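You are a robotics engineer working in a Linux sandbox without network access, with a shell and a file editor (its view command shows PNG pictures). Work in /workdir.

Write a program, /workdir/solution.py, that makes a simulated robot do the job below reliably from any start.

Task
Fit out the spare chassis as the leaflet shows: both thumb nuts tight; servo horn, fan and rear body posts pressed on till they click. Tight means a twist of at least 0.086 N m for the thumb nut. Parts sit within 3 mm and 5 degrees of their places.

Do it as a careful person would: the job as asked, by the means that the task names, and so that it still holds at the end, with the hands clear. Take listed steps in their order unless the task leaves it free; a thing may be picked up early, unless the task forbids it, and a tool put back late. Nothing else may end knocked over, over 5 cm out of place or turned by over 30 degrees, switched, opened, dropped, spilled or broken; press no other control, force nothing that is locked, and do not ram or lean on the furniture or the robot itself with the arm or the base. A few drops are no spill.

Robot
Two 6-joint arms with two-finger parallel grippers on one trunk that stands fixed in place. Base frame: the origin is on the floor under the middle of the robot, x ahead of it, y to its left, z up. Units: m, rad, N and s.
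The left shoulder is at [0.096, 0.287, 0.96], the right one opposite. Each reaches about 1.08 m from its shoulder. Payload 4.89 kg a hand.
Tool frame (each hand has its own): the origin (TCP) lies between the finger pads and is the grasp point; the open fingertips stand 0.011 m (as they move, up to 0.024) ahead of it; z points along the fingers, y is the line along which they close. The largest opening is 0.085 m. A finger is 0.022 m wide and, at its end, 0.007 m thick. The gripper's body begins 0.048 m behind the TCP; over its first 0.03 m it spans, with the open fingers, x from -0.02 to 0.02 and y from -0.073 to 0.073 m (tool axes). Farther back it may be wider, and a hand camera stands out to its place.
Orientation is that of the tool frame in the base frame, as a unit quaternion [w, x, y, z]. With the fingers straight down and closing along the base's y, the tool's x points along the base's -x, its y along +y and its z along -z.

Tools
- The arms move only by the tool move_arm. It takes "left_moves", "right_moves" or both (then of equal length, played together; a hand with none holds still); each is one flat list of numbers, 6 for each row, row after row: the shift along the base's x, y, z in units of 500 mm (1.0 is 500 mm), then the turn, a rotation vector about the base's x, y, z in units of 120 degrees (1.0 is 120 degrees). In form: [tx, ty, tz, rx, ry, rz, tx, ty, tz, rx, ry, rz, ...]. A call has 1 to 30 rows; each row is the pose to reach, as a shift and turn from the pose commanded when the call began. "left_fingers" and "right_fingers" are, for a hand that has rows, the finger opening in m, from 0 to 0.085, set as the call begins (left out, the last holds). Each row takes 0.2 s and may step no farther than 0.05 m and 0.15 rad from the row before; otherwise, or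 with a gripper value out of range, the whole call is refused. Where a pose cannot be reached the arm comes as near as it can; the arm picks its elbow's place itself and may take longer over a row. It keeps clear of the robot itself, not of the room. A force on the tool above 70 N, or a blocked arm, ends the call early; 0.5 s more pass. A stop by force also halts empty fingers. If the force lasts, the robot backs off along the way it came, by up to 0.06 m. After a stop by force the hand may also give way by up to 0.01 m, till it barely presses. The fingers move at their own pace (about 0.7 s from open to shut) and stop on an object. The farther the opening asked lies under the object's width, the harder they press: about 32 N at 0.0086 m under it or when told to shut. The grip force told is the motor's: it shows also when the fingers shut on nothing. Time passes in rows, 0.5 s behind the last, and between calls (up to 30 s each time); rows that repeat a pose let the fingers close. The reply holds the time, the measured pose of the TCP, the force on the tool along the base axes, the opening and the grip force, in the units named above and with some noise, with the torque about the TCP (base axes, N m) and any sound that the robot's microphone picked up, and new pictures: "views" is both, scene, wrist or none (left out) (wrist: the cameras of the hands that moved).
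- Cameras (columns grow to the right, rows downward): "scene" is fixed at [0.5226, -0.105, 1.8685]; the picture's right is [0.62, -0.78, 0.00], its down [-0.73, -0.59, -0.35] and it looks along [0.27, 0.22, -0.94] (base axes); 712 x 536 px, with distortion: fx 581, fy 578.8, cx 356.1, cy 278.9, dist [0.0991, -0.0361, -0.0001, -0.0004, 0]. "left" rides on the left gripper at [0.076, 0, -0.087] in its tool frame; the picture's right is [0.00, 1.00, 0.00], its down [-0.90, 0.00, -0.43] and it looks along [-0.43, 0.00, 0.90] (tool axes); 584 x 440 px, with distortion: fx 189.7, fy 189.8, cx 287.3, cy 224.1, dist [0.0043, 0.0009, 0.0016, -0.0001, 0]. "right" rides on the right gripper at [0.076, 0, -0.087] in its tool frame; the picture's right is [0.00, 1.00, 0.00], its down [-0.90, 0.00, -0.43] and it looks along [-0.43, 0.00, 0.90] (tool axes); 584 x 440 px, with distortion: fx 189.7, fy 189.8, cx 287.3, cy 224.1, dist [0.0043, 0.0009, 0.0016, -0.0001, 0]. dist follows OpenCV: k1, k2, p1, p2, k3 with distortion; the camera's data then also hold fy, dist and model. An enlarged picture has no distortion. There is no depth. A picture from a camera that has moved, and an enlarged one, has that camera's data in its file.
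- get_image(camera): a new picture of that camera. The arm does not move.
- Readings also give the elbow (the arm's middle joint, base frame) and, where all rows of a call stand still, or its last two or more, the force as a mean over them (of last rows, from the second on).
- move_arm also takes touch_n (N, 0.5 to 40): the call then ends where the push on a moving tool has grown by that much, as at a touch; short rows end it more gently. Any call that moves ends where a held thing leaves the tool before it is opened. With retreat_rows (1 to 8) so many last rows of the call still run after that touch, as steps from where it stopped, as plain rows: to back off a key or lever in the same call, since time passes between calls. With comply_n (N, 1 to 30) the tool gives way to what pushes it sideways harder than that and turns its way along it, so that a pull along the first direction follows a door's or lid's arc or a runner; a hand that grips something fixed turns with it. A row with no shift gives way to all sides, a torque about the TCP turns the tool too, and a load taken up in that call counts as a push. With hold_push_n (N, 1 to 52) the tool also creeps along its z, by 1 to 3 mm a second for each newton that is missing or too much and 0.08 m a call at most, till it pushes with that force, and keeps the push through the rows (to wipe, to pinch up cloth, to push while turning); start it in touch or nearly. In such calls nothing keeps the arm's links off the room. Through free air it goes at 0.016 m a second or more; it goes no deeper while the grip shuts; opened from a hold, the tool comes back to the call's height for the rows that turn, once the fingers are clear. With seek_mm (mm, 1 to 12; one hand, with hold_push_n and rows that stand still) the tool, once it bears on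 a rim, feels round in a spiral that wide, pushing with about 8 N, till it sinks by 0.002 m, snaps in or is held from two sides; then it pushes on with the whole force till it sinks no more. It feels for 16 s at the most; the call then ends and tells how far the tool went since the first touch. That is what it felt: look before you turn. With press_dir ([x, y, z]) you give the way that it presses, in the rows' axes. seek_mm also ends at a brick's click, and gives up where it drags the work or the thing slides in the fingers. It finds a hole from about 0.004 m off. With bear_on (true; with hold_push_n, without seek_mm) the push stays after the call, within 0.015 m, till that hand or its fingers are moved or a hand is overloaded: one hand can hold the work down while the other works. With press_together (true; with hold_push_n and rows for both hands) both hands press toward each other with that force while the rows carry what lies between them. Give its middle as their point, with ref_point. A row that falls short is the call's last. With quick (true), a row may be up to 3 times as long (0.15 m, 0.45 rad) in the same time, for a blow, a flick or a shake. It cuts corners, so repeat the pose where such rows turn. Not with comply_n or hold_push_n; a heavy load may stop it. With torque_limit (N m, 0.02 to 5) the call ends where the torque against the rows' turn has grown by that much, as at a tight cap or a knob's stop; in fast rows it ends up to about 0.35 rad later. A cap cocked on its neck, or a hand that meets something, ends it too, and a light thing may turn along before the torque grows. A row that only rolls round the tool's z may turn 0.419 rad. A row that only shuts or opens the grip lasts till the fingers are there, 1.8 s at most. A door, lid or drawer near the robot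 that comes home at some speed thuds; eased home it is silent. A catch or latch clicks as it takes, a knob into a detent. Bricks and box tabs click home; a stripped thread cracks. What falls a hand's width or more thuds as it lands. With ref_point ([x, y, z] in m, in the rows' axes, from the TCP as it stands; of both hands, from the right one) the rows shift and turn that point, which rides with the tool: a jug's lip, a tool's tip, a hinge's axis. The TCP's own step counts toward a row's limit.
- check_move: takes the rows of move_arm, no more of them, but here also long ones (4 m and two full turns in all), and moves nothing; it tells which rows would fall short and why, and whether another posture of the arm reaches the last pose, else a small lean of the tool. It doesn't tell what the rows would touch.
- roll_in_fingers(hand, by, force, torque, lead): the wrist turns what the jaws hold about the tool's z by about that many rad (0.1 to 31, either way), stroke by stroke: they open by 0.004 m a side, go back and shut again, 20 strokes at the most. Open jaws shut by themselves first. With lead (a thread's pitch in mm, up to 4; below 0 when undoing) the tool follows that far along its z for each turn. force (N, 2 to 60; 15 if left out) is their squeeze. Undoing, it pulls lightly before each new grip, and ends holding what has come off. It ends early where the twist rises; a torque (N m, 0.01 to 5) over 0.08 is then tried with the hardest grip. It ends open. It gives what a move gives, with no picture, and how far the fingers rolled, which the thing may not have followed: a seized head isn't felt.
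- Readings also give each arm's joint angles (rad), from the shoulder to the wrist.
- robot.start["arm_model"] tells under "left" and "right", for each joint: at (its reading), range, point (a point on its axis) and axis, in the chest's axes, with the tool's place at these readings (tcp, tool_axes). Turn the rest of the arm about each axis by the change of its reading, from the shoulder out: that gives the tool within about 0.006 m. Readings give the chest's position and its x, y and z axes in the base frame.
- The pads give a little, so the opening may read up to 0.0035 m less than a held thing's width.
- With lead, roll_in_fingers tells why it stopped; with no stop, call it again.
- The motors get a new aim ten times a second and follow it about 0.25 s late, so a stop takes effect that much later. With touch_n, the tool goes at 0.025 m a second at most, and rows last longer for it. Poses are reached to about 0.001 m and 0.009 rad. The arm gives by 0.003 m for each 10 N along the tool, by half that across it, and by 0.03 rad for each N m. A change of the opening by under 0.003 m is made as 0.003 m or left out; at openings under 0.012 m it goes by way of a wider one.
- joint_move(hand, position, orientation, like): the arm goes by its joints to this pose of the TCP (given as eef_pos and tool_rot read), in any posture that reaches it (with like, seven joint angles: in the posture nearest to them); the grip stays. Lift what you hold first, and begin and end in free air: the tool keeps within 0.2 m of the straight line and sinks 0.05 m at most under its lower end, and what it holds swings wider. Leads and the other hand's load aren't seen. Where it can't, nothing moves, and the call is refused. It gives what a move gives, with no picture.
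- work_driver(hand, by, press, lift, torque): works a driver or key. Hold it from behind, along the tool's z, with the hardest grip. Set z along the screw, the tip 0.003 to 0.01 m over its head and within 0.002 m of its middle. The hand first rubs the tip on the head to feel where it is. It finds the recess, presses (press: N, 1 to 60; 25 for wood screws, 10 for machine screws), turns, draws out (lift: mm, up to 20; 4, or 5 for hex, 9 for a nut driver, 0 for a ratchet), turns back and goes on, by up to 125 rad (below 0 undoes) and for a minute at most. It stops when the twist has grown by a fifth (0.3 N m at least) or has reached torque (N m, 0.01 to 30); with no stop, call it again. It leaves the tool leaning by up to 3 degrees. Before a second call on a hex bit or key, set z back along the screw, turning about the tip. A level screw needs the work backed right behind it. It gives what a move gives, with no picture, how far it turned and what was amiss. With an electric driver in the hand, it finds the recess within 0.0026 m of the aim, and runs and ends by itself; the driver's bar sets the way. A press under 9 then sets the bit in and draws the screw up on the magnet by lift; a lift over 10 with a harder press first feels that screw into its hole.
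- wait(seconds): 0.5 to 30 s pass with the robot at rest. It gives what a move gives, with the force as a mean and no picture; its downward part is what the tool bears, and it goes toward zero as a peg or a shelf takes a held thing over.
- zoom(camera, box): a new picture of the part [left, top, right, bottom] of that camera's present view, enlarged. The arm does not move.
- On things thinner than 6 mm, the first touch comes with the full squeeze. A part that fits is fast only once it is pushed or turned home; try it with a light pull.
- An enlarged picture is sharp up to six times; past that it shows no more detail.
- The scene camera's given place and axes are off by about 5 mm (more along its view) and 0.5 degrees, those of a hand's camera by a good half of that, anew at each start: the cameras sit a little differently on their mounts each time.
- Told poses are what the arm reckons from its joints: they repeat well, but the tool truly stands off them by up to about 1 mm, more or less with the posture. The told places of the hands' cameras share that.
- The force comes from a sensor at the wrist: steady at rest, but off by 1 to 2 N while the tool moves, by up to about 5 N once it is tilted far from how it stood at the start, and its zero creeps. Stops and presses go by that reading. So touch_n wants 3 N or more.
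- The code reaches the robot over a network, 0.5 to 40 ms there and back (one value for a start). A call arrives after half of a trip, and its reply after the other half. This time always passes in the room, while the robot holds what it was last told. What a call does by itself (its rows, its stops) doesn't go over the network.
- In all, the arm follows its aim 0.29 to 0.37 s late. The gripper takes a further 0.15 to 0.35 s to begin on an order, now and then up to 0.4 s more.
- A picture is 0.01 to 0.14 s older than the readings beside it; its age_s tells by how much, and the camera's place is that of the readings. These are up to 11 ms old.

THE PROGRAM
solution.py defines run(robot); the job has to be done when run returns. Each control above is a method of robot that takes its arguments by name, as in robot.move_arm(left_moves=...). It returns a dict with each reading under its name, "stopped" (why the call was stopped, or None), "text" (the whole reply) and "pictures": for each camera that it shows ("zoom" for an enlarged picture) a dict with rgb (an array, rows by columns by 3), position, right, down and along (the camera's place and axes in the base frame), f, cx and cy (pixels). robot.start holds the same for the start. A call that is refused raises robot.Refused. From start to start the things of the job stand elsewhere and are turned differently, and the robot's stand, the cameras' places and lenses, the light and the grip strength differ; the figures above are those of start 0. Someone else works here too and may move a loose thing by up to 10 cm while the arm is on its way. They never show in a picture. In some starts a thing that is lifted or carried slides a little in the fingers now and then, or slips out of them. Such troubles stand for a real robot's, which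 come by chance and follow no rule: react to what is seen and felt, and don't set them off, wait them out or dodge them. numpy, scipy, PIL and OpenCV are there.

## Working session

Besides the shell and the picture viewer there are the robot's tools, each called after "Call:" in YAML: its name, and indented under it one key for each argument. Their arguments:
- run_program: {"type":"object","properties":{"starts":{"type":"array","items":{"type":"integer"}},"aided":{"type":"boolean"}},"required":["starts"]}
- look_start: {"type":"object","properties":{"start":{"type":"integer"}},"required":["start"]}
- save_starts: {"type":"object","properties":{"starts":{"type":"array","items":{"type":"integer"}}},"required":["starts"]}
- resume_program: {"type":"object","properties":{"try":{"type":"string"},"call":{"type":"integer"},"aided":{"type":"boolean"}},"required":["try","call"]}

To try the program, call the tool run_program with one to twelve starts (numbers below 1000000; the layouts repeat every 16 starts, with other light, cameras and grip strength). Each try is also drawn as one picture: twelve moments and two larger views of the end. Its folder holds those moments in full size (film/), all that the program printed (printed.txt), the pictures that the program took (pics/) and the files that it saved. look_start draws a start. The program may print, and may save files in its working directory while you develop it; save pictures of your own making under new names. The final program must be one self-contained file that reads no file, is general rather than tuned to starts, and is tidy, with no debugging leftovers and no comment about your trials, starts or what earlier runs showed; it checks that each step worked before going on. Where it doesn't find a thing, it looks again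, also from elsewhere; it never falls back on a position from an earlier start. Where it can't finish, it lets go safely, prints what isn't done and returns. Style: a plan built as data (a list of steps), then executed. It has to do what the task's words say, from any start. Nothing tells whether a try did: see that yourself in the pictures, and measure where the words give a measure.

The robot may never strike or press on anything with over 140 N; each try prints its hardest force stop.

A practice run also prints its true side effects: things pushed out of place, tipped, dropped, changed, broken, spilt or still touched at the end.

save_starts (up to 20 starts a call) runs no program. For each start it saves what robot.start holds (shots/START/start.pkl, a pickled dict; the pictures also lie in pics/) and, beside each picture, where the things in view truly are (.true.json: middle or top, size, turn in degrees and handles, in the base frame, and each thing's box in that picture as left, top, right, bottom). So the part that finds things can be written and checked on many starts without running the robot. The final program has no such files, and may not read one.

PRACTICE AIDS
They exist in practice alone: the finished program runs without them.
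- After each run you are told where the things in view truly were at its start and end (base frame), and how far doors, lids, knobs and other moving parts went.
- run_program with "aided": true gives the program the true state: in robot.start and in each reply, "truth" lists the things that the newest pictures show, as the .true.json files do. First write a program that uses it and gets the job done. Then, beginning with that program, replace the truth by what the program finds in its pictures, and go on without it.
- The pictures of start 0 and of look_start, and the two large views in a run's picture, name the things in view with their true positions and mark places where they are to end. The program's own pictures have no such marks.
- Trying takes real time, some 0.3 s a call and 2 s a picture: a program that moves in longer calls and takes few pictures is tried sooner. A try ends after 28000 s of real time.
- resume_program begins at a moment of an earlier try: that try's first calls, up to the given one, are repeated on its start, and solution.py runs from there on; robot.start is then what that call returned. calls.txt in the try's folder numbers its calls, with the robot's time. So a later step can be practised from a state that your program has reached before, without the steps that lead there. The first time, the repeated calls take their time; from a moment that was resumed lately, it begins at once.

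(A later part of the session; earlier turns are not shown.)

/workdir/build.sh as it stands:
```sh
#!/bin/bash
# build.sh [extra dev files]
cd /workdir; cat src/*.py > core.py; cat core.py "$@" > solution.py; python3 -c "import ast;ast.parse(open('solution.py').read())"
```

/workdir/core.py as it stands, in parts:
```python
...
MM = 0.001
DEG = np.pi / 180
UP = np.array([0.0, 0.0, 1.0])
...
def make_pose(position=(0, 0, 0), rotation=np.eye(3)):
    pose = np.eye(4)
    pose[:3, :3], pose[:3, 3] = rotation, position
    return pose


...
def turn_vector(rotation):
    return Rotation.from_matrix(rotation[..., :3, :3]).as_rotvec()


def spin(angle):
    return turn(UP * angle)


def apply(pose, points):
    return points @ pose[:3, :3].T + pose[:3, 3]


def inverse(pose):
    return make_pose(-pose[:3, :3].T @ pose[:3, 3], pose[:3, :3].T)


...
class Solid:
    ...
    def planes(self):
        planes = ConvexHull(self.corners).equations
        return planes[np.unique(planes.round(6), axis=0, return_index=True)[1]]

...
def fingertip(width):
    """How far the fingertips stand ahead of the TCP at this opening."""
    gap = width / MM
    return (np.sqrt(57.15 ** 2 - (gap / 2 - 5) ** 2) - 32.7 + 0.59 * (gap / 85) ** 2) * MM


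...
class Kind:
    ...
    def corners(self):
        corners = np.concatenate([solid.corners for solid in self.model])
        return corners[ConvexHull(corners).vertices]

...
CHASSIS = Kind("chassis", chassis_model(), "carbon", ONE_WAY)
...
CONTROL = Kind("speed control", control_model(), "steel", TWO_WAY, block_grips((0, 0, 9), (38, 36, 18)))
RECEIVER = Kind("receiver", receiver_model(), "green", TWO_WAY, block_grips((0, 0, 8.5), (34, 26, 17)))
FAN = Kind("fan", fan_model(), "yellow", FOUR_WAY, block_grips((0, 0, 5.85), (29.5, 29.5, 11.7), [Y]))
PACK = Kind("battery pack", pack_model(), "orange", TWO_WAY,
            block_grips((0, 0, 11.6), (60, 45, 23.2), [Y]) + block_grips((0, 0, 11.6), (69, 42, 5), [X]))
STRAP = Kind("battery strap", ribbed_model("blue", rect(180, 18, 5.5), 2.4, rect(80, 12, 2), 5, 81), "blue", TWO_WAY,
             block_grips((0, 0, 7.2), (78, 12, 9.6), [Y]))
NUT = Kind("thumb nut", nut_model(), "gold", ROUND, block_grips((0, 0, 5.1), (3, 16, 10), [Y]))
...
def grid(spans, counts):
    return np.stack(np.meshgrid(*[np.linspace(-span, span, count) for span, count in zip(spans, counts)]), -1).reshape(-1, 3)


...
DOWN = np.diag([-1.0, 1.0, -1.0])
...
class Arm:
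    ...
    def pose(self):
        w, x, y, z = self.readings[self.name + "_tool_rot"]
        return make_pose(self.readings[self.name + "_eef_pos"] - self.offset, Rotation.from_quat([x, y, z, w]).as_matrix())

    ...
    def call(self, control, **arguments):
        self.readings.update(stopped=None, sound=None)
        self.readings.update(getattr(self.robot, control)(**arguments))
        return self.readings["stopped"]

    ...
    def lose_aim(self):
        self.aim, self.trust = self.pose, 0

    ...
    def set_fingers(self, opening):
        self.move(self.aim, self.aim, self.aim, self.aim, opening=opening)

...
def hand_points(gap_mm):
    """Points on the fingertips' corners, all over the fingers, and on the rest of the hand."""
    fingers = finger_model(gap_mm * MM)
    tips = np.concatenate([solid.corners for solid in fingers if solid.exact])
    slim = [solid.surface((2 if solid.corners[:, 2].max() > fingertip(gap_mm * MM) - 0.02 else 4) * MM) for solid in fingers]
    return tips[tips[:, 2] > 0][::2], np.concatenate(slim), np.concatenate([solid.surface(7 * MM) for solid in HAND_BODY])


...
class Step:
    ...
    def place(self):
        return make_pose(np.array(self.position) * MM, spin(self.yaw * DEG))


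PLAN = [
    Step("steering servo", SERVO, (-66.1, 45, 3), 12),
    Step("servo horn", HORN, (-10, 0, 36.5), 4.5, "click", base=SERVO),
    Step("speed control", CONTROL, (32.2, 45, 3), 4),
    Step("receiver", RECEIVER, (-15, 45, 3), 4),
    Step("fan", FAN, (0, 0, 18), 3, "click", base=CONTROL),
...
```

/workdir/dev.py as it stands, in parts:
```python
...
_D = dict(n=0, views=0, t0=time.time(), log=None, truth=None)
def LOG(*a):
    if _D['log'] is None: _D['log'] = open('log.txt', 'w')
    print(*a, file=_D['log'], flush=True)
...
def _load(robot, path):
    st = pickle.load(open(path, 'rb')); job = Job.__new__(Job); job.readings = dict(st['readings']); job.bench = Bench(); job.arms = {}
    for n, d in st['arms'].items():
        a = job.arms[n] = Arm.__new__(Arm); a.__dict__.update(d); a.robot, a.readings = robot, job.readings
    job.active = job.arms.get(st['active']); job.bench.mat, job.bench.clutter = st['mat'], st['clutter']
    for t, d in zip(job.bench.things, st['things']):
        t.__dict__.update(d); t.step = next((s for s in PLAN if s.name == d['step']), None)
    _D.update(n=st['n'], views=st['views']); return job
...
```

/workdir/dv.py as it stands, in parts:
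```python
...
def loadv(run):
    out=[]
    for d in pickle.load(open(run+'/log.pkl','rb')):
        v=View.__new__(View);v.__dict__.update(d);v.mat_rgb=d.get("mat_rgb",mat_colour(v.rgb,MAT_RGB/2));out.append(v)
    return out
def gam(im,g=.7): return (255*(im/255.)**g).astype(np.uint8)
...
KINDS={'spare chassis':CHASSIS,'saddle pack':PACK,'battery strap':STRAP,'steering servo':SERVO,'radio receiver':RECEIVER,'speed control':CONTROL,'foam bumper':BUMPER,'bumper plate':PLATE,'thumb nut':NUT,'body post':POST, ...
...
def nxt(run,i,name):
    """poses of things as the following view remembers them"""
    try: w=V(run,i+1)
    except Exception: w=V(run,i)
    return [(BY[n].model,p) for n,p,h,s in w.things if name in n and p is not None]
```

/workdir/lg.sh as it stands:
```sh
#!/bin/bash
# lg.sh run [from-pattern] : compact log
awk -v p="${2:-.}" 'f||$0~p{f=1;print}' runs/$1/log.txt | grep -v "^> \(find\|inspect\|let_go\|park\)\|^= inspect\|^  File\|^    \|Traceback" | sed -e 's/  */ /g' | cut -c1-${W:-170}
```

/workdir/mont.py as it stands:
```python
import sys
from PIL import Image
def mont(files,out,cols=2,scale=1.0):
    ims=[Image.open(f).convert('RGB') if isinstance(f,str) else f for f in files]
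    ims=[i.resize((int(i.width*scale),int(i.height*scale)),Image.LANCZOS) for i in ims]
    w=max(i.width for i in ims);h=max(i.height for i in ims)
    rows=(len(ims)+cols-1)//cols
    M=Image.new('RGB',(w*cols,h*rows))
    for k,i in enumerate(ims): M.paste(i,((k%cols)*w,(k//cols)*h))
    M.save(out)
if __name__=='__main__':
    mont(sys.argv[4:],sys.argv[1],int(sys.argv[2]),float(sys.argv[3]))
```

```bash
cd /workdir && W=120 ./lg.sh 022_start16 | grep -v "view\|finge=0.022\|move 4 finge=0.012" | sed 's/torqu=0.08 finge=0.012//' | awk '/joint/{printf " %s\n",$2;next}{printf "%s",$0}' | grep "#\|truth" | tail -75; cat runs/022_start16/printed.txt
```

```text
 #50 145s move 3 -> [650. 255.8 800.4] L0 F[-4.6 1.7 0.7] Mz0.01 w15.7 g29  -2.210
truth [([0.712, 0.205, 0.776], -76.0, 0, [0.74, 0.812]), ([0.651, 0.257, 0.778], 161.0, 0, [0.773, 0.784])] -1.054
 #55 153s move 8  -> [649.7 255.6 800.4] L0 F[-2.6 -0.9 0.3] Mz-0.01 w15.7 g18  -2.253
 #58 159s move 8  -> [649.9 255.9 800.8] L0 F[-2.4 2.7 0.1] Mz0.00 w16.0 g17  -2.250
 #61 166s move 8  -> [649.1 255.2 800.7] L0 F[-3.2 0.1 0.6] Mz0.02 w16.0 g17  -2.246
 #64 172s move 8  -> [649.8 255.6 800.5] L0 F[-0.1 0.6 -0.2] Mz0.00 w15.7 g17  -2.250
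 #66 178s move 8  -> [649.8 255.7 800.4] L0 F[-0.8 0.8 0.4] Mz0.01 w15.7 g18  -2.250
truth [([0.712, 0.205, 0.776], -76.0, 0, [0.74, 0.812]), ([0.651, 0.257, 0.777], 179.0, 0, [0.772, 0.783])] #70 184s move 8  -> [650. 255.8 800.4] L0 F[0.6 0.1 1.2] Mz0.01 w16.0 g18  -2.253
 #72 189s move 8  -> [650. 255.7 800.3] L0 F[0.5 0.1 0.1] Mz0.01 w16.0 g17  -2.250
 #74 194s move 8  -> [649.9 255.7 800.2] L0 F[0.1 0.2 0.4] Mz0.02 w15.7 g18  -2.251
 #76 199s move 8  -> [649.9 255.9 800.3] L0 F[ 0. -0.5 -0.8] Mz0.02 w16.0 g18  -2.251
 #78 204s move 8  -> [649.8 256. 800.2] L0 F[0.4 0. 0.6] Mz0.01 w16.0 g17  -2.250
truth [([0.712, 0.205, 0.776], -76.0, 0, [0.74, 0.812]), ([0.65, 0.257, 0.777], -165.0, 0, [0.771, 0.782])] #82 210s move 8  -> [649.4 255.7 799.7] L0 F[-3.2 -1.1 0.6] Mz0.01 w15.7 g17  -2.244
 #85 216s move 8  -> [649.9 256. 799.6] L0 F[ 0.1 0.2 -0.4] Mz0.02 w15.7 g17  -2.253
 #87 221s move 8  -> [649.9 256.1 799.6] L0 F[-1.5 2.5 0.2] Mz0.01 w16.0 g17  -2.251
 #89 226s move 8  -> [649.7 256. 799.5] L0 F[-0.3 0.6 0.6] Mz0.01 w16.0 g17  -2.248
 #91 231s move 8  -> [649.3 255.3 798.8] L1 F[ 0.1 -0.3 0.7] Mz0.02 w15.7 g18  -2.246
truth [([0.711, 0.205, 0.776], -76.0, 0, [0.74, 0.812]), ([0.65, 0.257, 0.776], -147.0, 0, [0.771, 0.782])] #95 237s move 8  -> [649.3 255.4 799.2] L1 F[-0.7 0.3 0.2] Mz0.00 w16.0 g18  -2.250
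 #97 242s move 8  -> [649.4 255.5 799.3] L0 F[-0.3 0.3 0.2] Mz0.01 w16.0 g17  -2.251
 #99 248s move 8  -> [649.2 255.5 799.3] L0 F[ 0.8 -0.5 0.6] Mz0.02 w15.7 g18  -2.248
 #101 253s move 8  -> [649.4 255.7 799.2] L0 F[-0.3 0.3 0.2] Mz0.00 w15.7 g18  -2.257
 #103 258s move 8  -> [649.3 255.6 799. ] L0 F[-0.1 -0.1 0.6] Mz0.02 w16.0 g17  -2.250
truth [([0.711, 0.205, 0.776], -76.0, 0, [0.74, 0.812]), ([0.65, 0.257, 0.775], -129.0, 0, [0.77, 0.781])] #107 264s move 8  -> [649.5 255.9 798.9] L0 F[-0.4 0.7 0.1] Mz0.02 w16.0 g18  -2.251
 #109 269s move 8  -> [650. 256.2 797.7] L0 F[-2.2 1.1 0.2] Mz0.00 w15.7 g17  -2.253
 #112 276s move 8  -> [649.7 255.5 798.3] L0 F[-1. 0.3 0.3] Mz0.01 w16.0 g17  -2.244
 #114 280s move 8  -> [649.8 255.7 798.4] L0 F[-0.8 -0.2 0.1] Mz0.01 w16.0 g18  -2.250
 #116 285s move 8  -> [649.8 255.8 798.2] L0 F[-0.3 0.5 1.7] Mz0.01 w15.7 g17  -2.251
truth [([0.711, 0.205, 0.776], -75.0, 0, [0.74, 0.812]), ([0.65, 0.257, 0.775], -113.0, 0, [0.769, 0.78])] #120 291s move 8  -> [648.8 254.9 798.4] L0 F[-2.5 -1. 0.3] Mz0.00 w15.7 g17  -2.250
 #123 297s move 8  -> [649.2 255.3 798.3] L1 F[-1.4 0.8 0.4] Mz0.02 w16.0 g18  -2.244
 #125 302s move 8  -> [649.2 255.5 798.3] L0 F[1.2 0.1 0.2] Mz0.01 w16.0 g17  -2.253
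 #128 309s move 8  -> [648.9 255.2 798. ] L0 F[-1.7 3.7 0.7] Mz0.01 w15.7 g17  -2.250
 #131 315s move 8  -> [648.9 255.1 797.9] L0 F[-2.9 -0.8 0.1] Mz0.01 w15.7 g17  -2.248
truth [([0.711, 0.205, 0.776], -76.0, 0, [0.74, 0.812]), ([0.65, 0.257, 0.774], -91.0, 0, [0.769, 0.78])] -1.054
 #136 322s move 8  -> [649.2 256. 797.4] L0 F[-0.8 -0.1 0.2] Mz0.02 w16.0 g18  -2.255
 #138 327s move 8  -> [649.2 256. 797.4] L0 F[-0.2 0.3 0.3] Mz0.02 w16.0 g16  -2.253
 #140 333s move 8  -> [649.1 256. 797.4] L0 F[0.4 0.1 0.5] Mz0.00 w15.7 g18  -2.246
 #142 338s move 8  -> [649.1 256. 797.4] L0 F[-0.2 0.5 0. ] Mz-0.05 w15.7 g17 stopped in row 8 (le -2.194
 #144 342s move 8  -> [649.1 256. 797.4] L0 F[ 0.6 0.4 -0.3] Mz-0.06 w15.7 g18 stopped in row 6 (l -1.178
truth [([0.711, 0.205, 0.776], -75.0, 0, [0.74, 0.812]), ([0.65, 0.257, 0.774], 4.0, 0, [0.768, 0.779])] #148 347s move 8  -> [649.1 255.7 797.2] L0 F[ 0.6 -0.1 -0.1] Mz-0.10 w15.7 g18 stopped in row 6  -1.290
 #150 351s move 8  -> [649.1 255.7 797.2] L0 F[-0.3 0.5 -0.1] Mz-0.06 w15.7 g18 stopped in row 6 ( -1.136
 #152 355s move 8  -> [649.1 255.6 797.2] L0 F[ 0.4 -0.2 0.6] Mz-0.09 w15.7 g17 stopped in row 6 ( -1.318
 #154 359s move 8  -> [649.1 255.6 797.3] L0 F[ 0.6 -1.1 -0.5] Mz-0.07 w15.7 g18 stopped in row 5  -1.370
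 #157 365s move 8  -> [649.1 255.6 797.3] L0 F[ 0.3 -0.1 0.3] Mz-0.05 w15.7 g18 stopped in row 6 ( -1.426
truth [([0.711, 0.205, 0.776], -75.0, 0, [0.74, 0.812]), ([0.65, 0.257, 0.774], -8.0, 0, [0.768, 0.779])] #161 370s move 8  -> [649.1 255.6 797.4] L0 F[0.3 0.6 0.2] Mz-0.05 w16.0 g18 stopped in row 5 (le -1.065
 #163 373s move 8  -> [649.1 255.6 797.4] L0 F[-0.2 0.1 0.8] Mz-0.06 w16.0 g18 stopped in row 5 (l -1.075
 #165 377s move 8  -> [649.1 255.6 797.5] L0 F[ 0.4 0.8 -0.4] Mz-0.07 w15.7 g17 stopped in row 6 ( -1.415
 #167 381s move 8  -> [649. 255.6 797.5] L0 F[ 0. -0.8 0. ] Mz-0.07 w15.7 g18 stopped in row 6 (le -1.428
 #169 385s move 8  -> [649.1 255.6 797.6] L0 F[-0.4 -0.9 0.4] Mz-0.04 w16.0 g17 stopped in row 5 ( -1.066
truth [([0.711, 0.205, 0.776], -75.0, 0, [0.74, 0.812]), ([0.649, 0.257, 0.774], -9.0, 0, [0.768, 0.779])] #173 390s move 8  -> [649.1 255.7 797.7] L0 F[0.3 0.9 0. ] Mz-0.03 w16.0 g18 stopped in row 5 (le -1.063
 #175 393s move 8  -> [649.1 255.7 797.7] L0 F[ 1.1 0.6 -0.4] Mz-0.05 w16.0 g18 stopped in row 5 ( -1.080
 #177 397s move 8  -> [649.1 255.7 797.8] L0 F[-0.1 1.4 0.1] Mz-0.03 w16.0 g18 stopped in row 5 (l -1.077
 #179 401s move 8  -> [649.1 255.7 797.9] L0 F[-0.5 -0.5 0.5] Mz-0.04 w16.0 g18 stopped in row 5 ( -1.087
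 #181 404s move 8  -> [649.1 255.6 797.9] L0 F[0.2 0.6 0.5] Mz-0.05 w16.0 g17 stopped in row 5 (le -1.077
[-0.06 0.06 -0.01][-0.01 0.08 0. ][-0.02 0.11 -0.01] #186 410s move 1 -> [649.1 255.6 798. ] L0 F[1.1 0.3 0.1] Mz0.00 w22.0 g0  -1.047
truth [([0.711, 0.205, 0.776], -75.0, 0, [0.74, 0.812]), ([0.649, 0.257, 0.774], -9.0, 0, [0.768, 0.779])] #190 414s move 1 -> [649. 255.8 797.9] L0 F[0.4 0.4 0.9] Mz0.08 w16.0 g18  -1.107
 #191 415s move 1 -> [648.9 255.8 797.9] L0 F[ 0.1 -0.4 0.5] Mz0.07 w16.0 g18  -1.166
 #192 416s move 1 -> [648.9 255.8 797.9] L0 F[ 0.1 0.4 -0.3] Mz0.04 w16.0 g18  -1.227
 #193 417s move 1 -> [648.9 255.8 797.9] L0 F[-0.1 -0.4 0.3] Mz0.04 w16.0 g17  -1.285
 #194 418s move 1 -> [648.9 255.8 797.9] L0 F[0.2 0.3 0.3] Mz0.01 w15.7 g17  -1.349
 #195 418s move 1 -> [648.9 255.8 797.9] L0 F[0.8 0.3 0.5] Mz0.05 w15.7 g17  -1.405
 #196 419s move 1 -> [648.9 255.8 797.9] L0 F[ 0.9 -0.4 0. ] Mz0.08 w15.7 g17  -1.464
 #197 420s move 1 -> [648.9 255.8 797.9] L0 F[ 0. -0.1 -0.3] Mz0.13 w15.7 g18  -1.522
 #198 421s move 1 -> [648.9 255.8 797.9] L0 F[0.4 0.1 0. ] Mz0.09 w16.0 g18  -1.583
 #199 422s move 1 -> [648.9 255.8 797.9] L0 F[0. 0.5 1.1] Mz0.07 w16.0 g18  -1.644
 #200 423s move 1 -> [648.8 255.8 797.9] L1 F[-0.4 0.5 -0.2] Mz0.06 w16.0 g18  -1.705
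 #201 424s move 1 -> [648.8 255.9 797.9] L1 F[0.7 0.3 0. ] Mz0.04 w16.0 g18  -1.768
 #202 424s move 1 -> [648.8 255.8 797.9] L1 F[-0.4 -0.8 0.5] Mz0.03 w16.0 g17  -1.827
 #203 425s move 1 -> [648.8 255.8 797.9] L1 F[ 0.2 0. -0.5] Mz0.00 w15.7 g17  -1.888
truth [([0.711, 0.205, 0.776], -75.0, 0, [0.74, 0.812]), ([0.649, 0.257, 0.774], -10.0, 0, [0.768, 0.779])]
```

```bash
cd /workdir && grep -n " 33[0-9]\.[0-9] s" runs/022_start16/calls.txt
cat > o.py <<'E'
def run(robot):
    job = _D['job'] = _load(robot, '/workdir/runs/019_start16/states/8.pkl'); job.readings.update(robot.start)
    arm = job.arms['left']; arm.lose_aim(); _D['views'] = 0
    stud = np.array([0.6508, 0.2552, 0.775])
    def look():
        arm.look(grid((0.02,0.02,0.01),(2,2,2)) + stud)
        LOG('truth', [(t['centre'], t['yaw'], t['foot_top_z']) for t in job.readings.get('truth') or [] if ('nut' in t['name']) and t['centre'][1] > 0])
    def roll(angle, step=0.4, hold=0, shift=(0,0,0), **o):
        n = int(abs(angle) / step) + 1
        z = arm.pose[:3, 2]
        rows = np.array([np.zeros(6)] * hold + [np.r_[np.array(shift) * (i + 1) / n / 0.5, z * angle * (i + 1) / n / (120 * DEG)] for i in range(n)])
        s = arm.call('move_arm', left_moves=rows.ravel().tolist(), **o); arm.lose_aim()
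        LOG('   joint %.3f' % job.readings['left_joint angles'][-1], np.round(job.readings['left_moment'], 3))
        return s
    J = lambda: job.readings['left_joint angles'][-1]
    try:
        roll(J() + 1.05, hold=3, left_fingers=0.022)
        roll(0.85, hold=4, left_fingers=0.0); look()
        roll(J() + 1.05, hold=3, left_fingers=0.022); arm.set_fingers(0); look()
        for k in range(30):
            roll(0.04); 
            m = [job.readings['left_moment'][2]]
            for i in range(2): arm.call('wait', seconds=0.5); m.append(job.readings['left_moment'][2])
            LOG('m', np.round(m, 3)); look()
        arm.set_fingers(0.022); look()
    except Exception:
        LOG(traceback.format_exc())
E
./build.sh dev.py o.py
```

```text
161:161 332.6 s move_arm
162:162 334.8 s move_arm
163:163 337.7 s move_arm
```

Call:
resume_program:
  try: "022_start16"
  call: 161
  aided: true

```text
start 16: the program ran to its end; ended at 464 s after 161 calls; force stops 0; side effects: none; picture: runs/023_start16/film.png
truly, at the start (base frame, m): spare chassis middle [0.712, 0.206, 0.776], turned -76.0 degrees; saddle pack middle [0.904, -0.254, 0.751], turned 92.0 degrees; saddle pack middle [0.834, -0.181, 0.751], turned 89.0 degrees; battery strap middle [0.767, -0.035, 0.762], turned -1.0 degrees; steering servo middle [0.819, 0.563, 0.76], turned -142.0 degrees; radio receiver middle [0.899, 0.199, 0.748], turned -107.0 degrees; speed control middle [0.984, 0.419, 0.75], turned 82.0 degrees; foam bumper middle [1.033, 0.528, 0.751], turned -138.0 degrees; bumper plate middle [0.711, 0.556, 0.746], turned -98.0 degrees; thumb nut middle [0.754, -0.07, 0.76], turned -90.0 degrees; body post middle [0.842, -0.07, 0.779], turned -90.0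 degrees; thumb nut middle [0.798, -0.07, 0.76], turned -90.0 degrees; body post middle [0.886, -0.07, 0.779], turned -90.0 degrees; servo horn middle [0.745, 0.46, 0.761], turned -90.0 degrees; cooling fan middle [0.896, -0.137, 0.746], turned 62.0 degrees
truly, at the end (base frame, m): spare chassis middle [0.711, 0.205, 0.776], turned -75.0 degrees; saddle pack middle [0.904, -0.254, 0.751], turned 92.0 degrees; saddle pack middle [0.834, -0.181, 0.751], turned 89.0 degrees; battery strap middle [0.67, 0.178, 0.771], turned -76.0 degrees; steering servo middle [0.819, 0.563, 0.76], turned -142.0 degrees; radio receiver middle [0.899, 0.199, 0.748], turned -107.0 degrees; speed control middle [0.984, 0.419, 0.75], turned 82.0 degrees; foam bumper middle [1.033, 0.528, 0.751], turned -138.0 degrees; bumper plate middle [0.711, 0.556, 0.746], turned -98.0 degrees; thumb nut middle [0.754, -0.07, 0.76], turned -90.0 degrees; body post middle [0.842, -0.07, 0.779], turned -90.0 degrees; thumb nut middle [0.65, 0.257, 0.774], turned -25.0 degrees; body post middle [0.886, -0.07, 0.779], turned -90.0 degrees; servo horn middle [0.745, 0.46, 0.761], turned -90.0 degrees; cooling fan middle [0.896, -0.137, 0.746], turned 62.0 degrees
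```

```bash
cd /workdir && W=150 ./lg.sh 023_start16 | grep -v "view" | sed 's/-> \[.*\] L[01]//' | awk '/truth/{print $5,$6,$7;next}/joint/{printf " J%s ",$2;next}{printf "%s ",$0}'; cat runs/023_start16/printed.txt
```

```text
 #50 335s move 6 finge=0.022  F[0. 0.5 0.1] Mz0.00 w22.0 g0   J-1.051  #51 337s move 7 finge=0.0  F[-0.5 0.6 0.7] Mz0.05 w16.0 g37   J-1.901 15.0, [0.768, 0.779])]
 #54 340s move 6 finge=0.022  F[ 0. -0.1 -0.3] Mz0.00 w21.6 g0   J-1.047  #55 342s move 4 finge=0.0  F[ 0.2 0.2 -0.6] Mz-0.01 w15.7 g36  15.0, [0.768, 0.779])]
 #58 344s move 1  F[-0.2 0.2 0.1] Mz0.03 w15.7 g38   J-1.089 m [0.03 0.01 0.02] 12.0, [0.768, 0.779])]
 #63 348s move 1  F[ 0.1 -0.6 0.4] Mz0.05 w15.7 g37   J-1.127 m [0.05 0.02 0.02] 10.0, [0.768, 0.779])]
 #68 352s move 1  F[-0.5 0.1 0.6] Mz0.05 w15.7 g37   J-1.169 m [0.05 0.01 0.02] 7.0, [0.768, 0.779])]
 #73 356s move 1  F[-0.4 -1.1 0.3] Mz0.07 w15.7 g37   J-1.206 m [0.07 0.03 0.03] 5.0, [0.768, 0.779])]
 #78 360s move 1  F[ 0.6 -0.5 -0.7] Mz0.06 w15.7 g37   J-1.248 m [0.06 0. 0.02] 3.0, [0.768, 0.779])]
 #83 364s move 1  F[-0.7 -0.2 0.4] Mz0.06 w15.7 g37   J-1.286 m [0.06 0.02 0.01] 1.0, [0.768, 0.779])]
 #88 368s move 1  F[-0.7 0.1 0.1] Mz0.07 w15.7 g37   J-1.325 m [0.07 0.02 0.03] -2.0, [0.768, 0.779])]
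 #93 372s move 1  F[ 0.9 -0.2 0.1] Mz0.09 w15.7 g36   J-1.363 m [0.09 0.03 0.03] -4.0, [0.768, 0.779])]
 #98 376s move 1  F[ 1.7 -1.2 -0.4] Mz0.11 w15.7 g36   J-1.407 m [0.11 0.04 0.03] -6.0, [0.768, 0.779])]
 #103 380s move 1  F[-0.1 0.1 -0.1] Mz0.14 w15.7 g37   J-1.445 m [0.14 0.05 0.05] -8.0, [0.768, 0.779])]
 #108 384s move 1  F[-1. 1. 1.3] Mz0.14 w15.7 g37   J-1.484 m [0.14 0.04 0.03] -10.0, [0.768, 0.779])]
 #113 388s move 1  F[ 0. -0.5 1. ] Mz0.14 w15.7 g37   J-1.525 m [0.14 0.06 0.05] -13.0, [0.768, 0.779])]
 #118 392s move 1  F[-0.2 -0.2 1.3] Mz0.14 w15.7 g37   J-1.560 m [0.14 0.07 0.05] -15.0, [0.768, 0.779])]
 #123 395s move 1  F[-0.9 0.1 0.7] Mz0.13 w15.7 g37   J-1.606 m [0.13 0.05 0.04] -17.0, [0.768, 0.779])]
 #128 399s move 1  F[ 0.8 -0.5 0.1] Mz0.20 w15.7 g36   J-1.642 m [0.2 0.08 0.07] -19.0, [0.768, 0.779])]
 #133 403s move 1  F[0.6 0. 0.3] Mz0.21 w15.7 g37   J-1.681 m [0.21 0.08 0.07] -20.0, [0.768, 0.779])]
 #138 407s move 1  F[-0.8 0.2 1.5] Mz0.20 w15.7 g37   J-1.721 m [0.2 0.08 0.06] -22.0, [0.768, 0.779])]
 #143 411s move 1  F[0.4 0.9 0.4] Mz0.21 w15.7 g36   J-1.765 m [0.21 0.1 0.04] -22.0, [0.768, 0.779])]
 #148 415s move 1  F[ 1.1 0. -0.3] Mz0.18 w16.0 g37   J-1.803 m [0.18 0.08 0.06] -23.0, [0.768, 0.779])]
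 #153 419s move 1  F[ 0.5 -0.1 -0.7] Mz0.15 w16.0 g37   J-1.847 m [0.15 0.08 0.05] -23.0, [0.768, 0.779])]
 #158 423s move 1  F[0.3 0. 0.3] Mz0.14 w16.0 g37   J-1.880 m [0.14 0.07 0.04] -24.0, [0.768, 0.779])]
 #163 427s move 1  F[ 0.5 0.1 -0.2] Mz0.10 w16.0 g36   J-1.925 m [0.1 0.06 0.05] -24.0, [0.768, 0.779])]
 #168 431s move 1  F[ 1.1 0.1 -0.6] Mz0.11 w16.0 g37   J-1.965 m [0.11 0.06 0.04] -24.0, [0.768, 0.779])]
 #173 435s move 1  F[0. 0.2 0.4] Mz0.10 w16.0 g37   J-2.002 m [0.1 0.06 0.04] -24.0, [0.768, 0.779])]
 #178 438s move 1  F[-0.3 0.8 0.5] Mz0.05 w16.0 g37   J-2.049 m [0.05 0.03 0.02] -24.0, [0.768, 0.779])]
 #183 442s move 1  F[1. 0.3 1.1] Mz0.06 w15.7 g36   J-2.082 m [ 0.06 0.01 -0.02] -24.0, [0.768, 0.779])]
 #188 446s move 1  F[ 0.1 -0.2 0.7] Mz0.07 w15.7 g37   J-2.128 m [ 0.07 -0.03 -0.01] -24.0, [0.768, 0.779])]
 #193 450s move 1  F[-0.2 0.2 0.2] Mz0.08 w15.7 g37   J-2.162 m [0.08 0.02 0. ] -24.0, [0.768, 0.779])]
 #198 454s move 1  F[ 0.2 -0.6 0. ] Mz0.13 w15.7 g37   J-2.201 m [0.13 0.05 0.04] -24.0, [0.768, 0.779])]
 #203 458s move 1  F[-0.8 0. 0.1] Mz0.18 w15.7 g37   J-2.246 m [0.18 0.09 0.07] -25.0, [0.768, 0.779])]
 #208 463s move 4 finge=0.022  F[-0.3 -0.1 -0.3] Mz0.01 w21.6 g0  -25.0, [0.768, 0.779])]
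```

```bash
cd /workdir
ls pics v runs/002_start1/pics runs/003_start0/pics | tr '\n' ' ' | cut -c1-2500; cat t6.py | head -40; cat t8.py | head -40
```

```text
pics:  runs/002_start1/pics: 000_left.json 000_left.png 000_right.json 000_right.png 000_scene.json 000_scene.png  runs/003_start0/pics: 000_left.json 000_left.png 000_right.json 000_right.png 000_scene.json 000_scene.png 001_zoom.json 001_zoom.png 002_zoom.json 002_zoom.png 004_left.json 004_left.png 004_scene.json 004_scene.png 005_zoom.json 005_zoom.png  v: a.png b.png c.png d.png leaf.png 
from dv import *
import time
I=[]
for s in(15,8,25,4,1,0):
    V=[v for v in loadv(f'runs/011_start{s}') if v.name not in('survey','pads')];T=true_poses(s)
    for i,(k,p,tl) in enumerate(T):
        W=[v for v in V if KINDS[v.name] is k and np.linalg.norm(v.project(apply(p,k.middle))-v.size/2)<70][:2]
        if len(W)<2: continue
        known=[(a.model,b) for j,(a,b,c) in enumerate(T) if j!=i and c<2];t0=time.time()
        E=[Evidence(v,known) for v in W]
        m,q=locate(k,E,shifted(p,np.array([.003,-.002,0])),[x for x in known if np.linalg.norm(x[1][:3,3]-p[:3,3])<.12],.012)
        print(s,k.name,'true T',tl,'T %.0f'%(tilt_of(q)/DEG),'m %.2f q %.2f'%(m,match_quality(k,E,q)),((apply(q,k.middle)-apply(p,k.middle))*1000).round(1),'%.0fs'%(time.time()-t0))
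        if tl>1: I+=[draw(v,[(k.model,q)],1,True) for v in W]
for i in I: i.thumbnail((200,330))
mont(I,'v/a.png',8)
from dv import *
import time
S0=pickle.load(open('shots/0/start.pkl','rb'));A=[Arm(None,h,dict(S0)) for h in('left','right')]
for s in map(int,sys.argv[1:]):
    B=Bench();B.mat=np.float32([[.58,-.6],[1.2,-.6],[1.2,.8],[.58,.8]])[:,None];B.clutter[84:]=1.09
    for k,p,t in true_poses(s):
        th=next(x for x in B.things if x.kind is k and x.pose is None);th.pose=p
        if t>20: th.pose=placed(k,p[:3,:3]@turn([t*DEG,0,0]),apply(p,k.middle))
    o=''
    for st in PLAN:
        t0=time.time();part=next(x for x in B.things if x.kind is st.kind and not x.step);o+=' '+st.name.split()[-1][:4]+':'
        for k in range(3):
            r,fin=B.route(A,part,st)
            if not r: o+='NONE';break
            o+='%s%.0f/%.0f(%.1f)'%(r.arm.name[0],lean_of(r.source@r.grasp)/DEG,lean_of(r.target@r.grasp)/DEG,r.cost);part.pose=r.target
            if fin: break
            if tilt_of(r.target)<.6: part.pose=make_pose(np.r_[r.target[:2,3],TABLE],swing(r.target[:3,2],UP)@r.target[:3,:3])
        if time.time()-t0>8: o+='[%.0fs]'%(time.time()-t0)
        part.step=st;part.pose=B.place_of(st)
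    print(s,o,flush=True)
```

View /workdir/v/leaf.png

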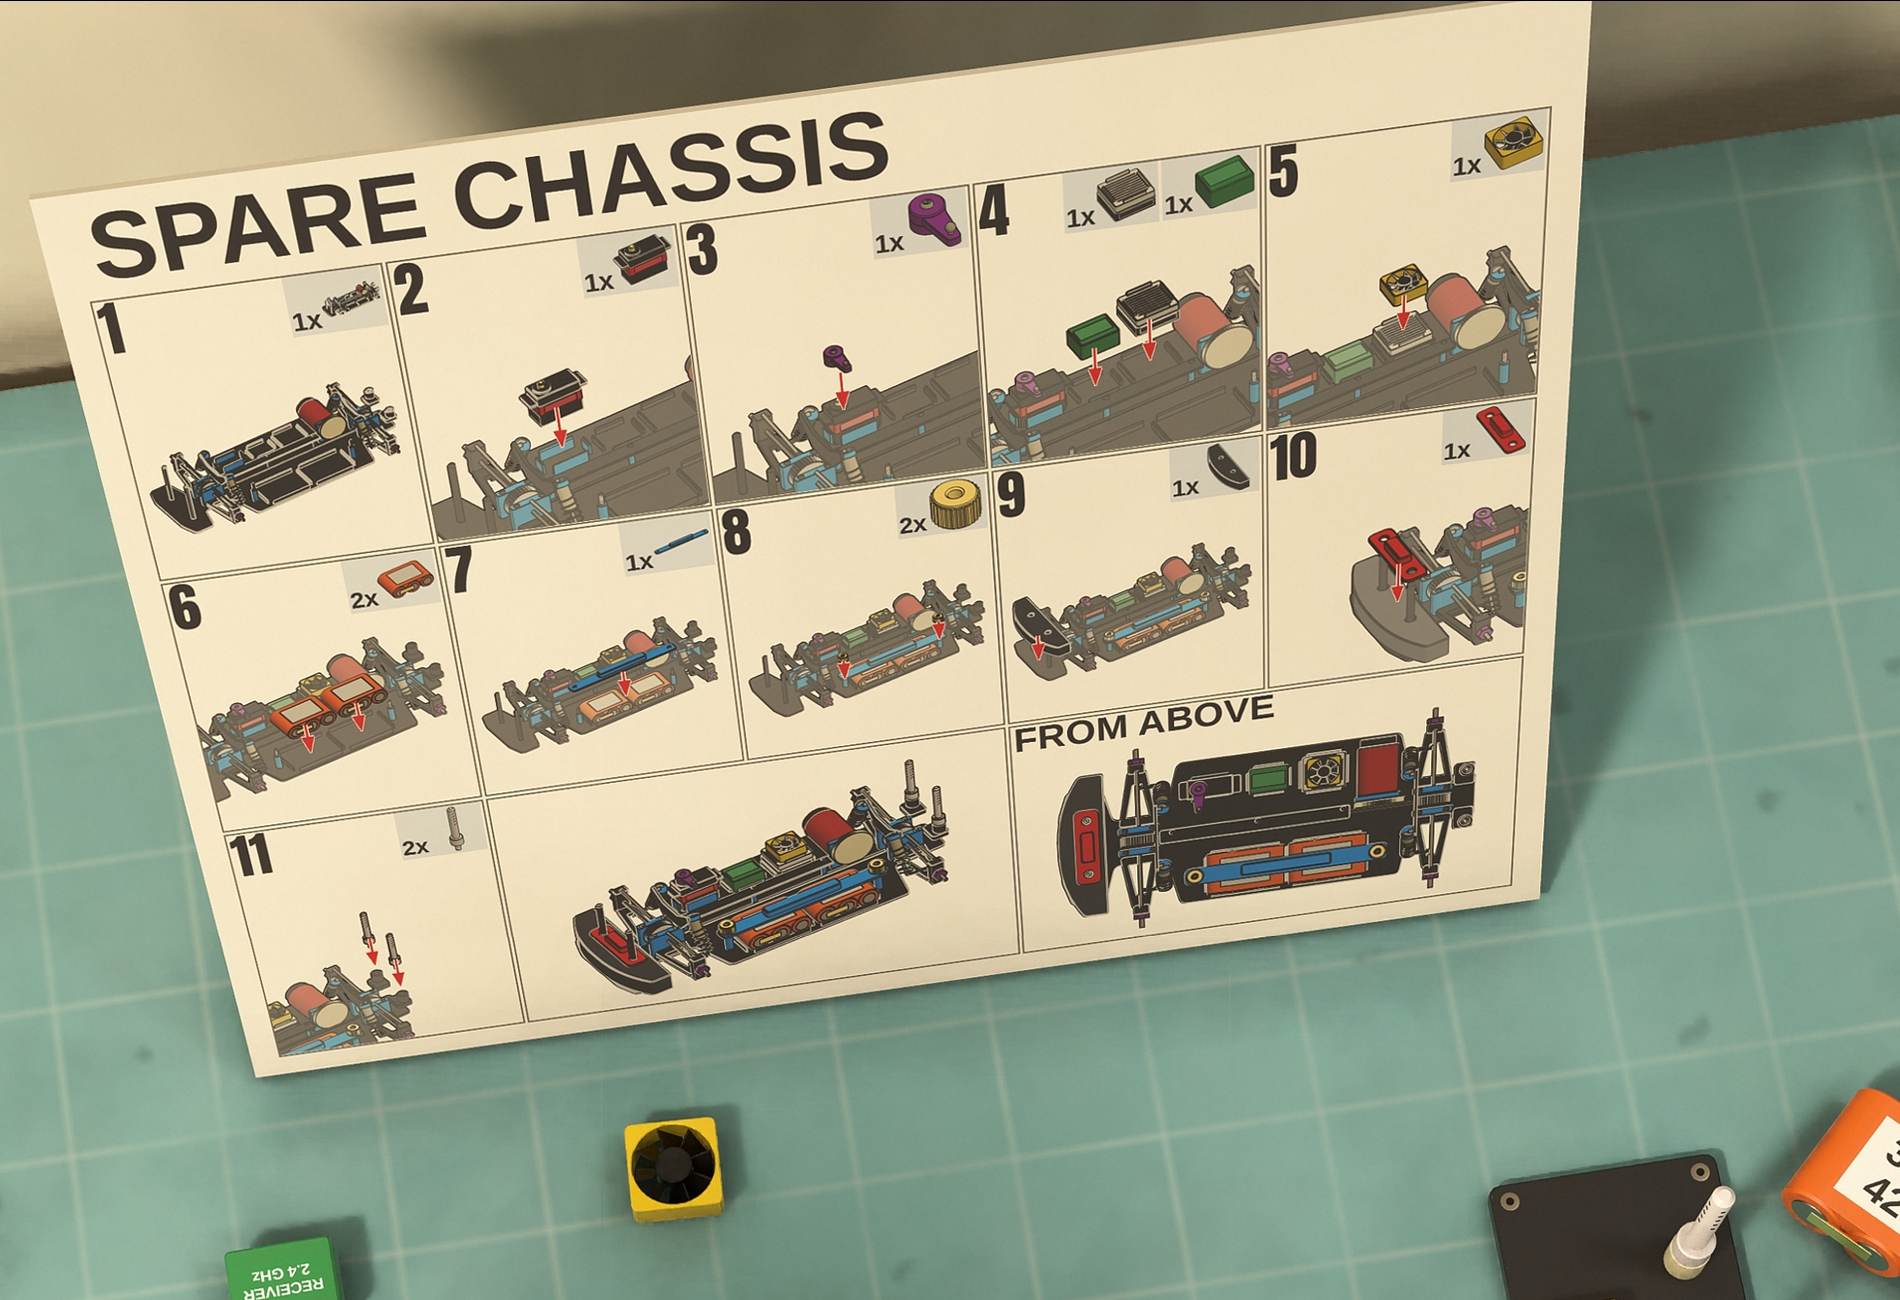

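```bash
cd /workdir && cat > s6.py <<'E'
from dv import *
I=[]
for s,ks in ((15,(NUT,RECEIVER,CONTROL)),(8,(NUT,)),(25,(STRAP,RECEIVER,PACK,FAN))):
    V=[v for v in loadv(f'runs/011_start{s}') if v.name not in('survey','pads')]
    for k in ks:
        I+=[Image.fromarray(gam(v.rgb)).resize((438,330)) for v in V if KINDS[v.name] is k][:4 if k is NUT else 1]
mont(I,'v/a.png',4)
E
python3 s6.py
```

```text
(no output)
```

View /workdir/v/a.png

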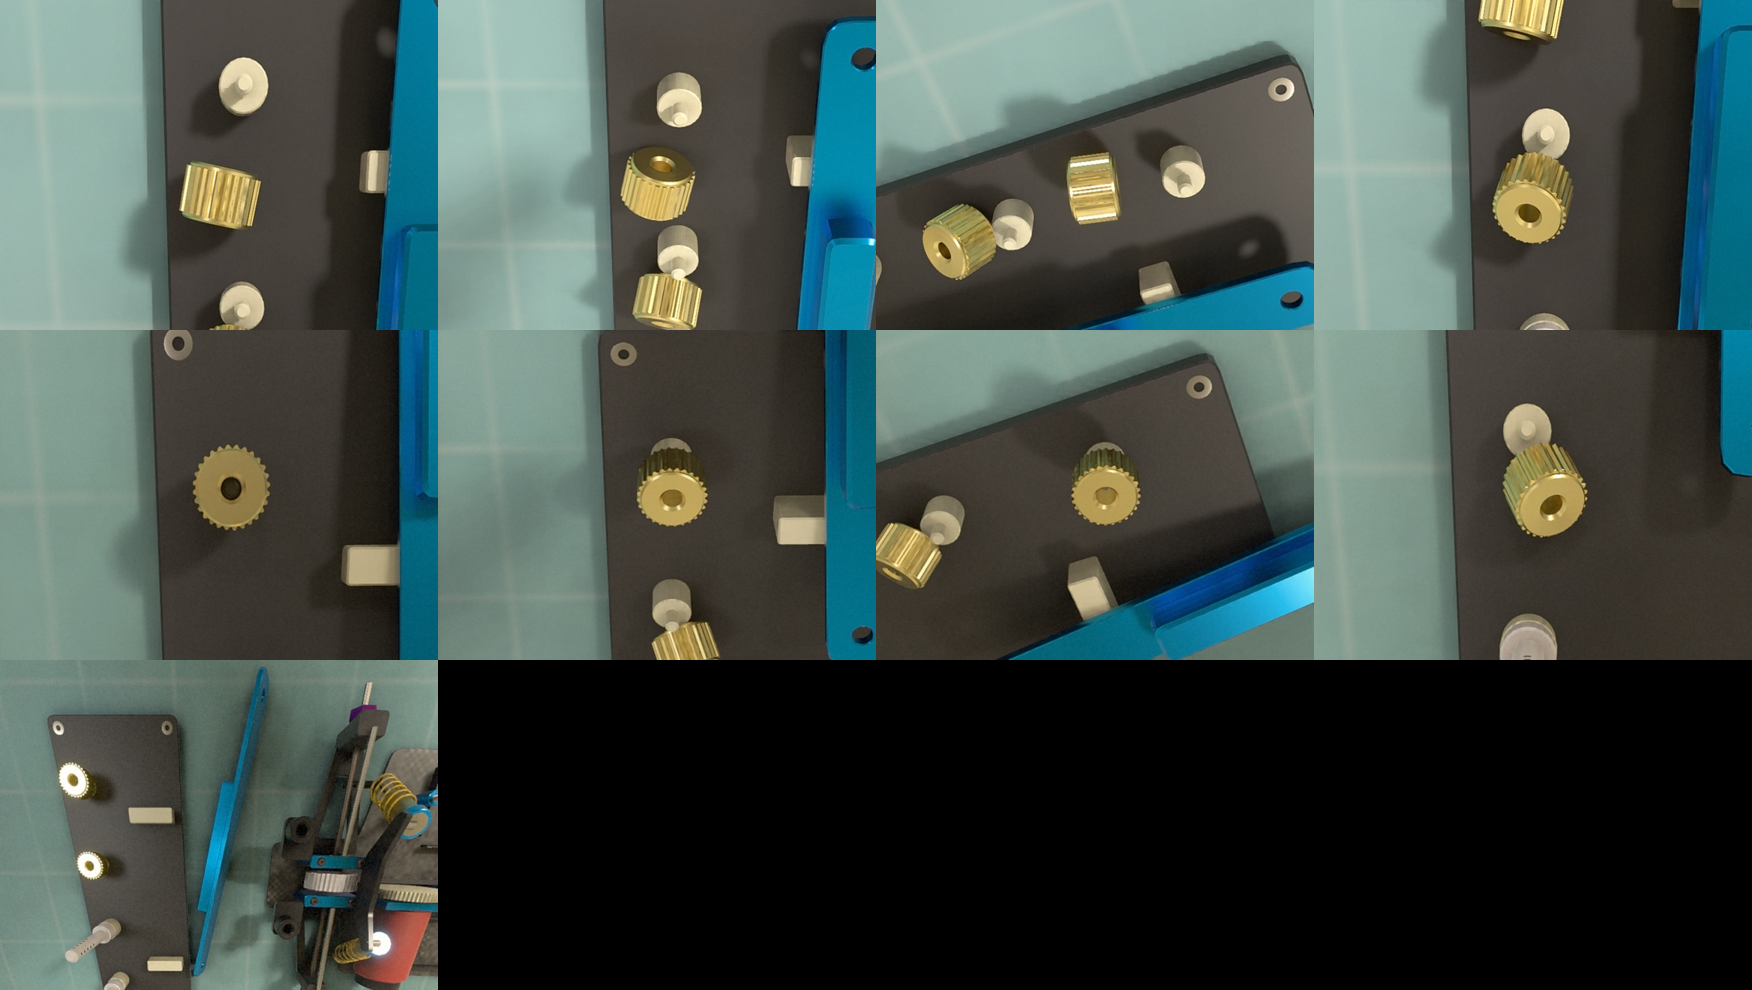

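```bash
cd /workdir && for r in 012_start0 013_start0 014_start0 019_start16; do W=150 ./lg.sh $r | grep -A4 "^> click\|^> rest" | grep -v "view\|finge\|^--\|move 3 ->" ; done; cat > s7.py <<'E'
from dv import *
v=V('020_start16',0);ch=nxt('019_start16',17,'chassis')[0][1]
h=inverse(ch)@v.hand;print('hand yaw in chassis at joint -1.01',turn_vector(h[:3,:3]@DOWN)[2]/DEG)
for st in PLAN[8:10]:
  for tip in (2,4):
    for w in (16,22,24):
      out=''
      for a in range(-90,90,5):
        h=st.place@make_pose(UP*(tip*MM+fingertip(.016)),spin(a*DEG)@DOWN)
        f=apply(h,hand_points(w)[1]);out+=str(int(np.clip(min((f@s.planes[:,:3].T+s.planes[:,3]).max(1).min() for s in CHASSIS.model if s.corners[:,2].max()>.04)*1000,0,9)))+(' ' if a%30==25 else '')
      print(st.name[:5],tip,w,out)
E
python3 s7.py
```

```text
> rest left steering servo steering servo
 #47 96s move {'left_moves': 8, 'touch_n': 4.0} -> [743.2 263.6 785.3] L3 F[-0.1 0.1 0.9] M[0.01, -0.04, -0.01] w20.0 g25 stopped in row 8 (left hand)
 #49 99s move {'left_moves': 3} -> [743.2 263.5 815.5] L3 F[ 0.1 0.3 -0.2] M[-0.04, 0.0, -0.01] w28.0 g0 left joints allow a turn about the tool's z o
STATE 1 call 49
> click left servo horn servo horn
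 #76 134s move {'left_moves': 5, 'touch_n': 4.0} -> [740.8 274.1 807.9] L2 F[0.1 0.3 0.4] M[-0.02, -0.01, 0.0] w14.8 g26 stopped in row 5 (left hand):
 #77 136s move {'left_moves': 5, 'hold_push_n': 10, 'press_dir': [0, 0, -1]} -> [740.8 273.8 806.1] L2 F[-0.6 1.3 8.6] M[0.02, -0.01, 0.01] w14.8 g27 
 #78 138s move {'left_moves': 5, 'hold_push_n': 20, 'press_dir': [0, 0, -1]} -> [740.8 274.3 803.6] L2 F[-2.5 2. 17.9] M[0.01, 0.08, 0.0] w14.8 g26 le
 #79 139s move {'left_moves': 5, 'hold_push_n': 30, 'press_dir': [0, 0, -1]} -> [741. 274.1 801.6] L1 F[-5.9 2.5 29.2] M[-0.06, 0.19, 0.02] w14.8 g27 
> rest left speed control speed control
 #135 231s move {'left_moves': 5, 'touch_n': 4.0} -> [767.8 166.9 774.7] L5 F[0.2 0.2 1.9] M[-0.03, 0.03, 0.01] w36.0 g26 stopped in row 5 (left hand)
 #137 234s move {'left_moves': 3} -> [767.2 166.5 804.4] L5 F[0.1 0.6 0.1] M[-0.09, 0.01, -0.01] w40.0 g0 left joints allow a turn about the tool's z 
STATE 3 call 137
> rest left receiver receiver
 #163 274s move {'left_moves': 5, 'touch_n': 4.0} -> [756.3 214.9 774.1] L1 F[-0.2 0.6 1.2] M[-0.05, -0.05, 0.02] w26.0 g31 stopped in row 5 (left han
 #165 278s move {'left_moves': 3} -> [756. 215. 804.2] L1 F[ 0.2 0.3 -0.2] M[-0.04, 0.03, -0.01] w34.0 g0 left joints allow a turn about the tool's z 
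STATE 4 call 165
> click right fan fan
 #193 318s move {'right_moves': 5, 'touch_n': 4.0} -> [765.7 168.1 795.1] L8 F[-0.9 -0.3 -0.3] M[0.04, 0.01, 0.02] w29.2 g30 stopped in row 5 (right h
 #194 320s move {'right_moves': 5, 'hold_push_n': 10, 'press_dir': [0, 0, -1]} -> [765.5 168.2 794.8] L8 F[-2.7 -2.2 9.3] M[0.03, 0.05, 0.02] w29.2 g3
 #195 322s move {'right_moves': 5, 'hold_push_n': 20, 'press_dir': [0, 0, -1]} -> [765. 168. 793.6] L8 F[-8.4 -4.1 19.7] M[-0.07, 0.24, 0.0] w29.2 g31
 #196 323s move {'right_moves': 5, 'hold_push_n': 30, 'press_dir': [0, 0, -1]} -> [765. 168.2 793.6] L8 F[-11. -5.8 29.5] M[-0.12, 0.28, -0.01] w29.2 
> rest right battery pack front battery pack
 #225 370s move 5 touch=4.0 -> [661.9 213.9 779.9] L1 F[ 0.6 -0.7 -0.7] Mz-0.01 w45.2 g31 {'5.73 times; it has an f, cx and cy of its own': '', '3.74 
STATE 6 call 227
> rest right battery pack rear battery pack
 #254 410s move 5 touch=4.0 -> [680. 143.3 782.4] L1 F[ 0.1 -0.4 -2.4] Mz0.02 w45.2 g32 TOUCH {'5.73 times; it has an f, cx and cy of its own': '', '3
STATE 7 call 256
> rest left battery strap battery strap
 left 20.1
 #45 110s move 8 touch=4.0 -> [670. 177.7 794. ] L1 F[-0.2 -0.1 1.2] Mz0.00 w12.1 g29 TOUCH 
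hand yaw in chassis at joint -1.01 14.764327487903705
front 2 16 000001 122335 667899 876543 100000 000000 
front 2 22 000000 001235 677999 875432 000000 000000 
front 2 24 000000 001245 678999 865431 000000 000000 
front 4 16 000002 222345 678899 876543 100000 000000 
front 4 22 000000 001345 678999 875432 000000 000000 
front 4 24 000000 002356 789999 875431 000000 000000 
rear  2 16 000000 000000 134567 899877 653322 110000 
rear  2 22 000000 000000 023457 899977 653210 000000 
rear  2 24 000000 000000 023457 899987 654210 000000 
rear  4 16 000000 000000 134567 899887 654322 221000 
rear  4 22 000000 000000 023457 899987 654310 000000 
rear  4 24 000000 000000 023457 899998 765320 000000 
```

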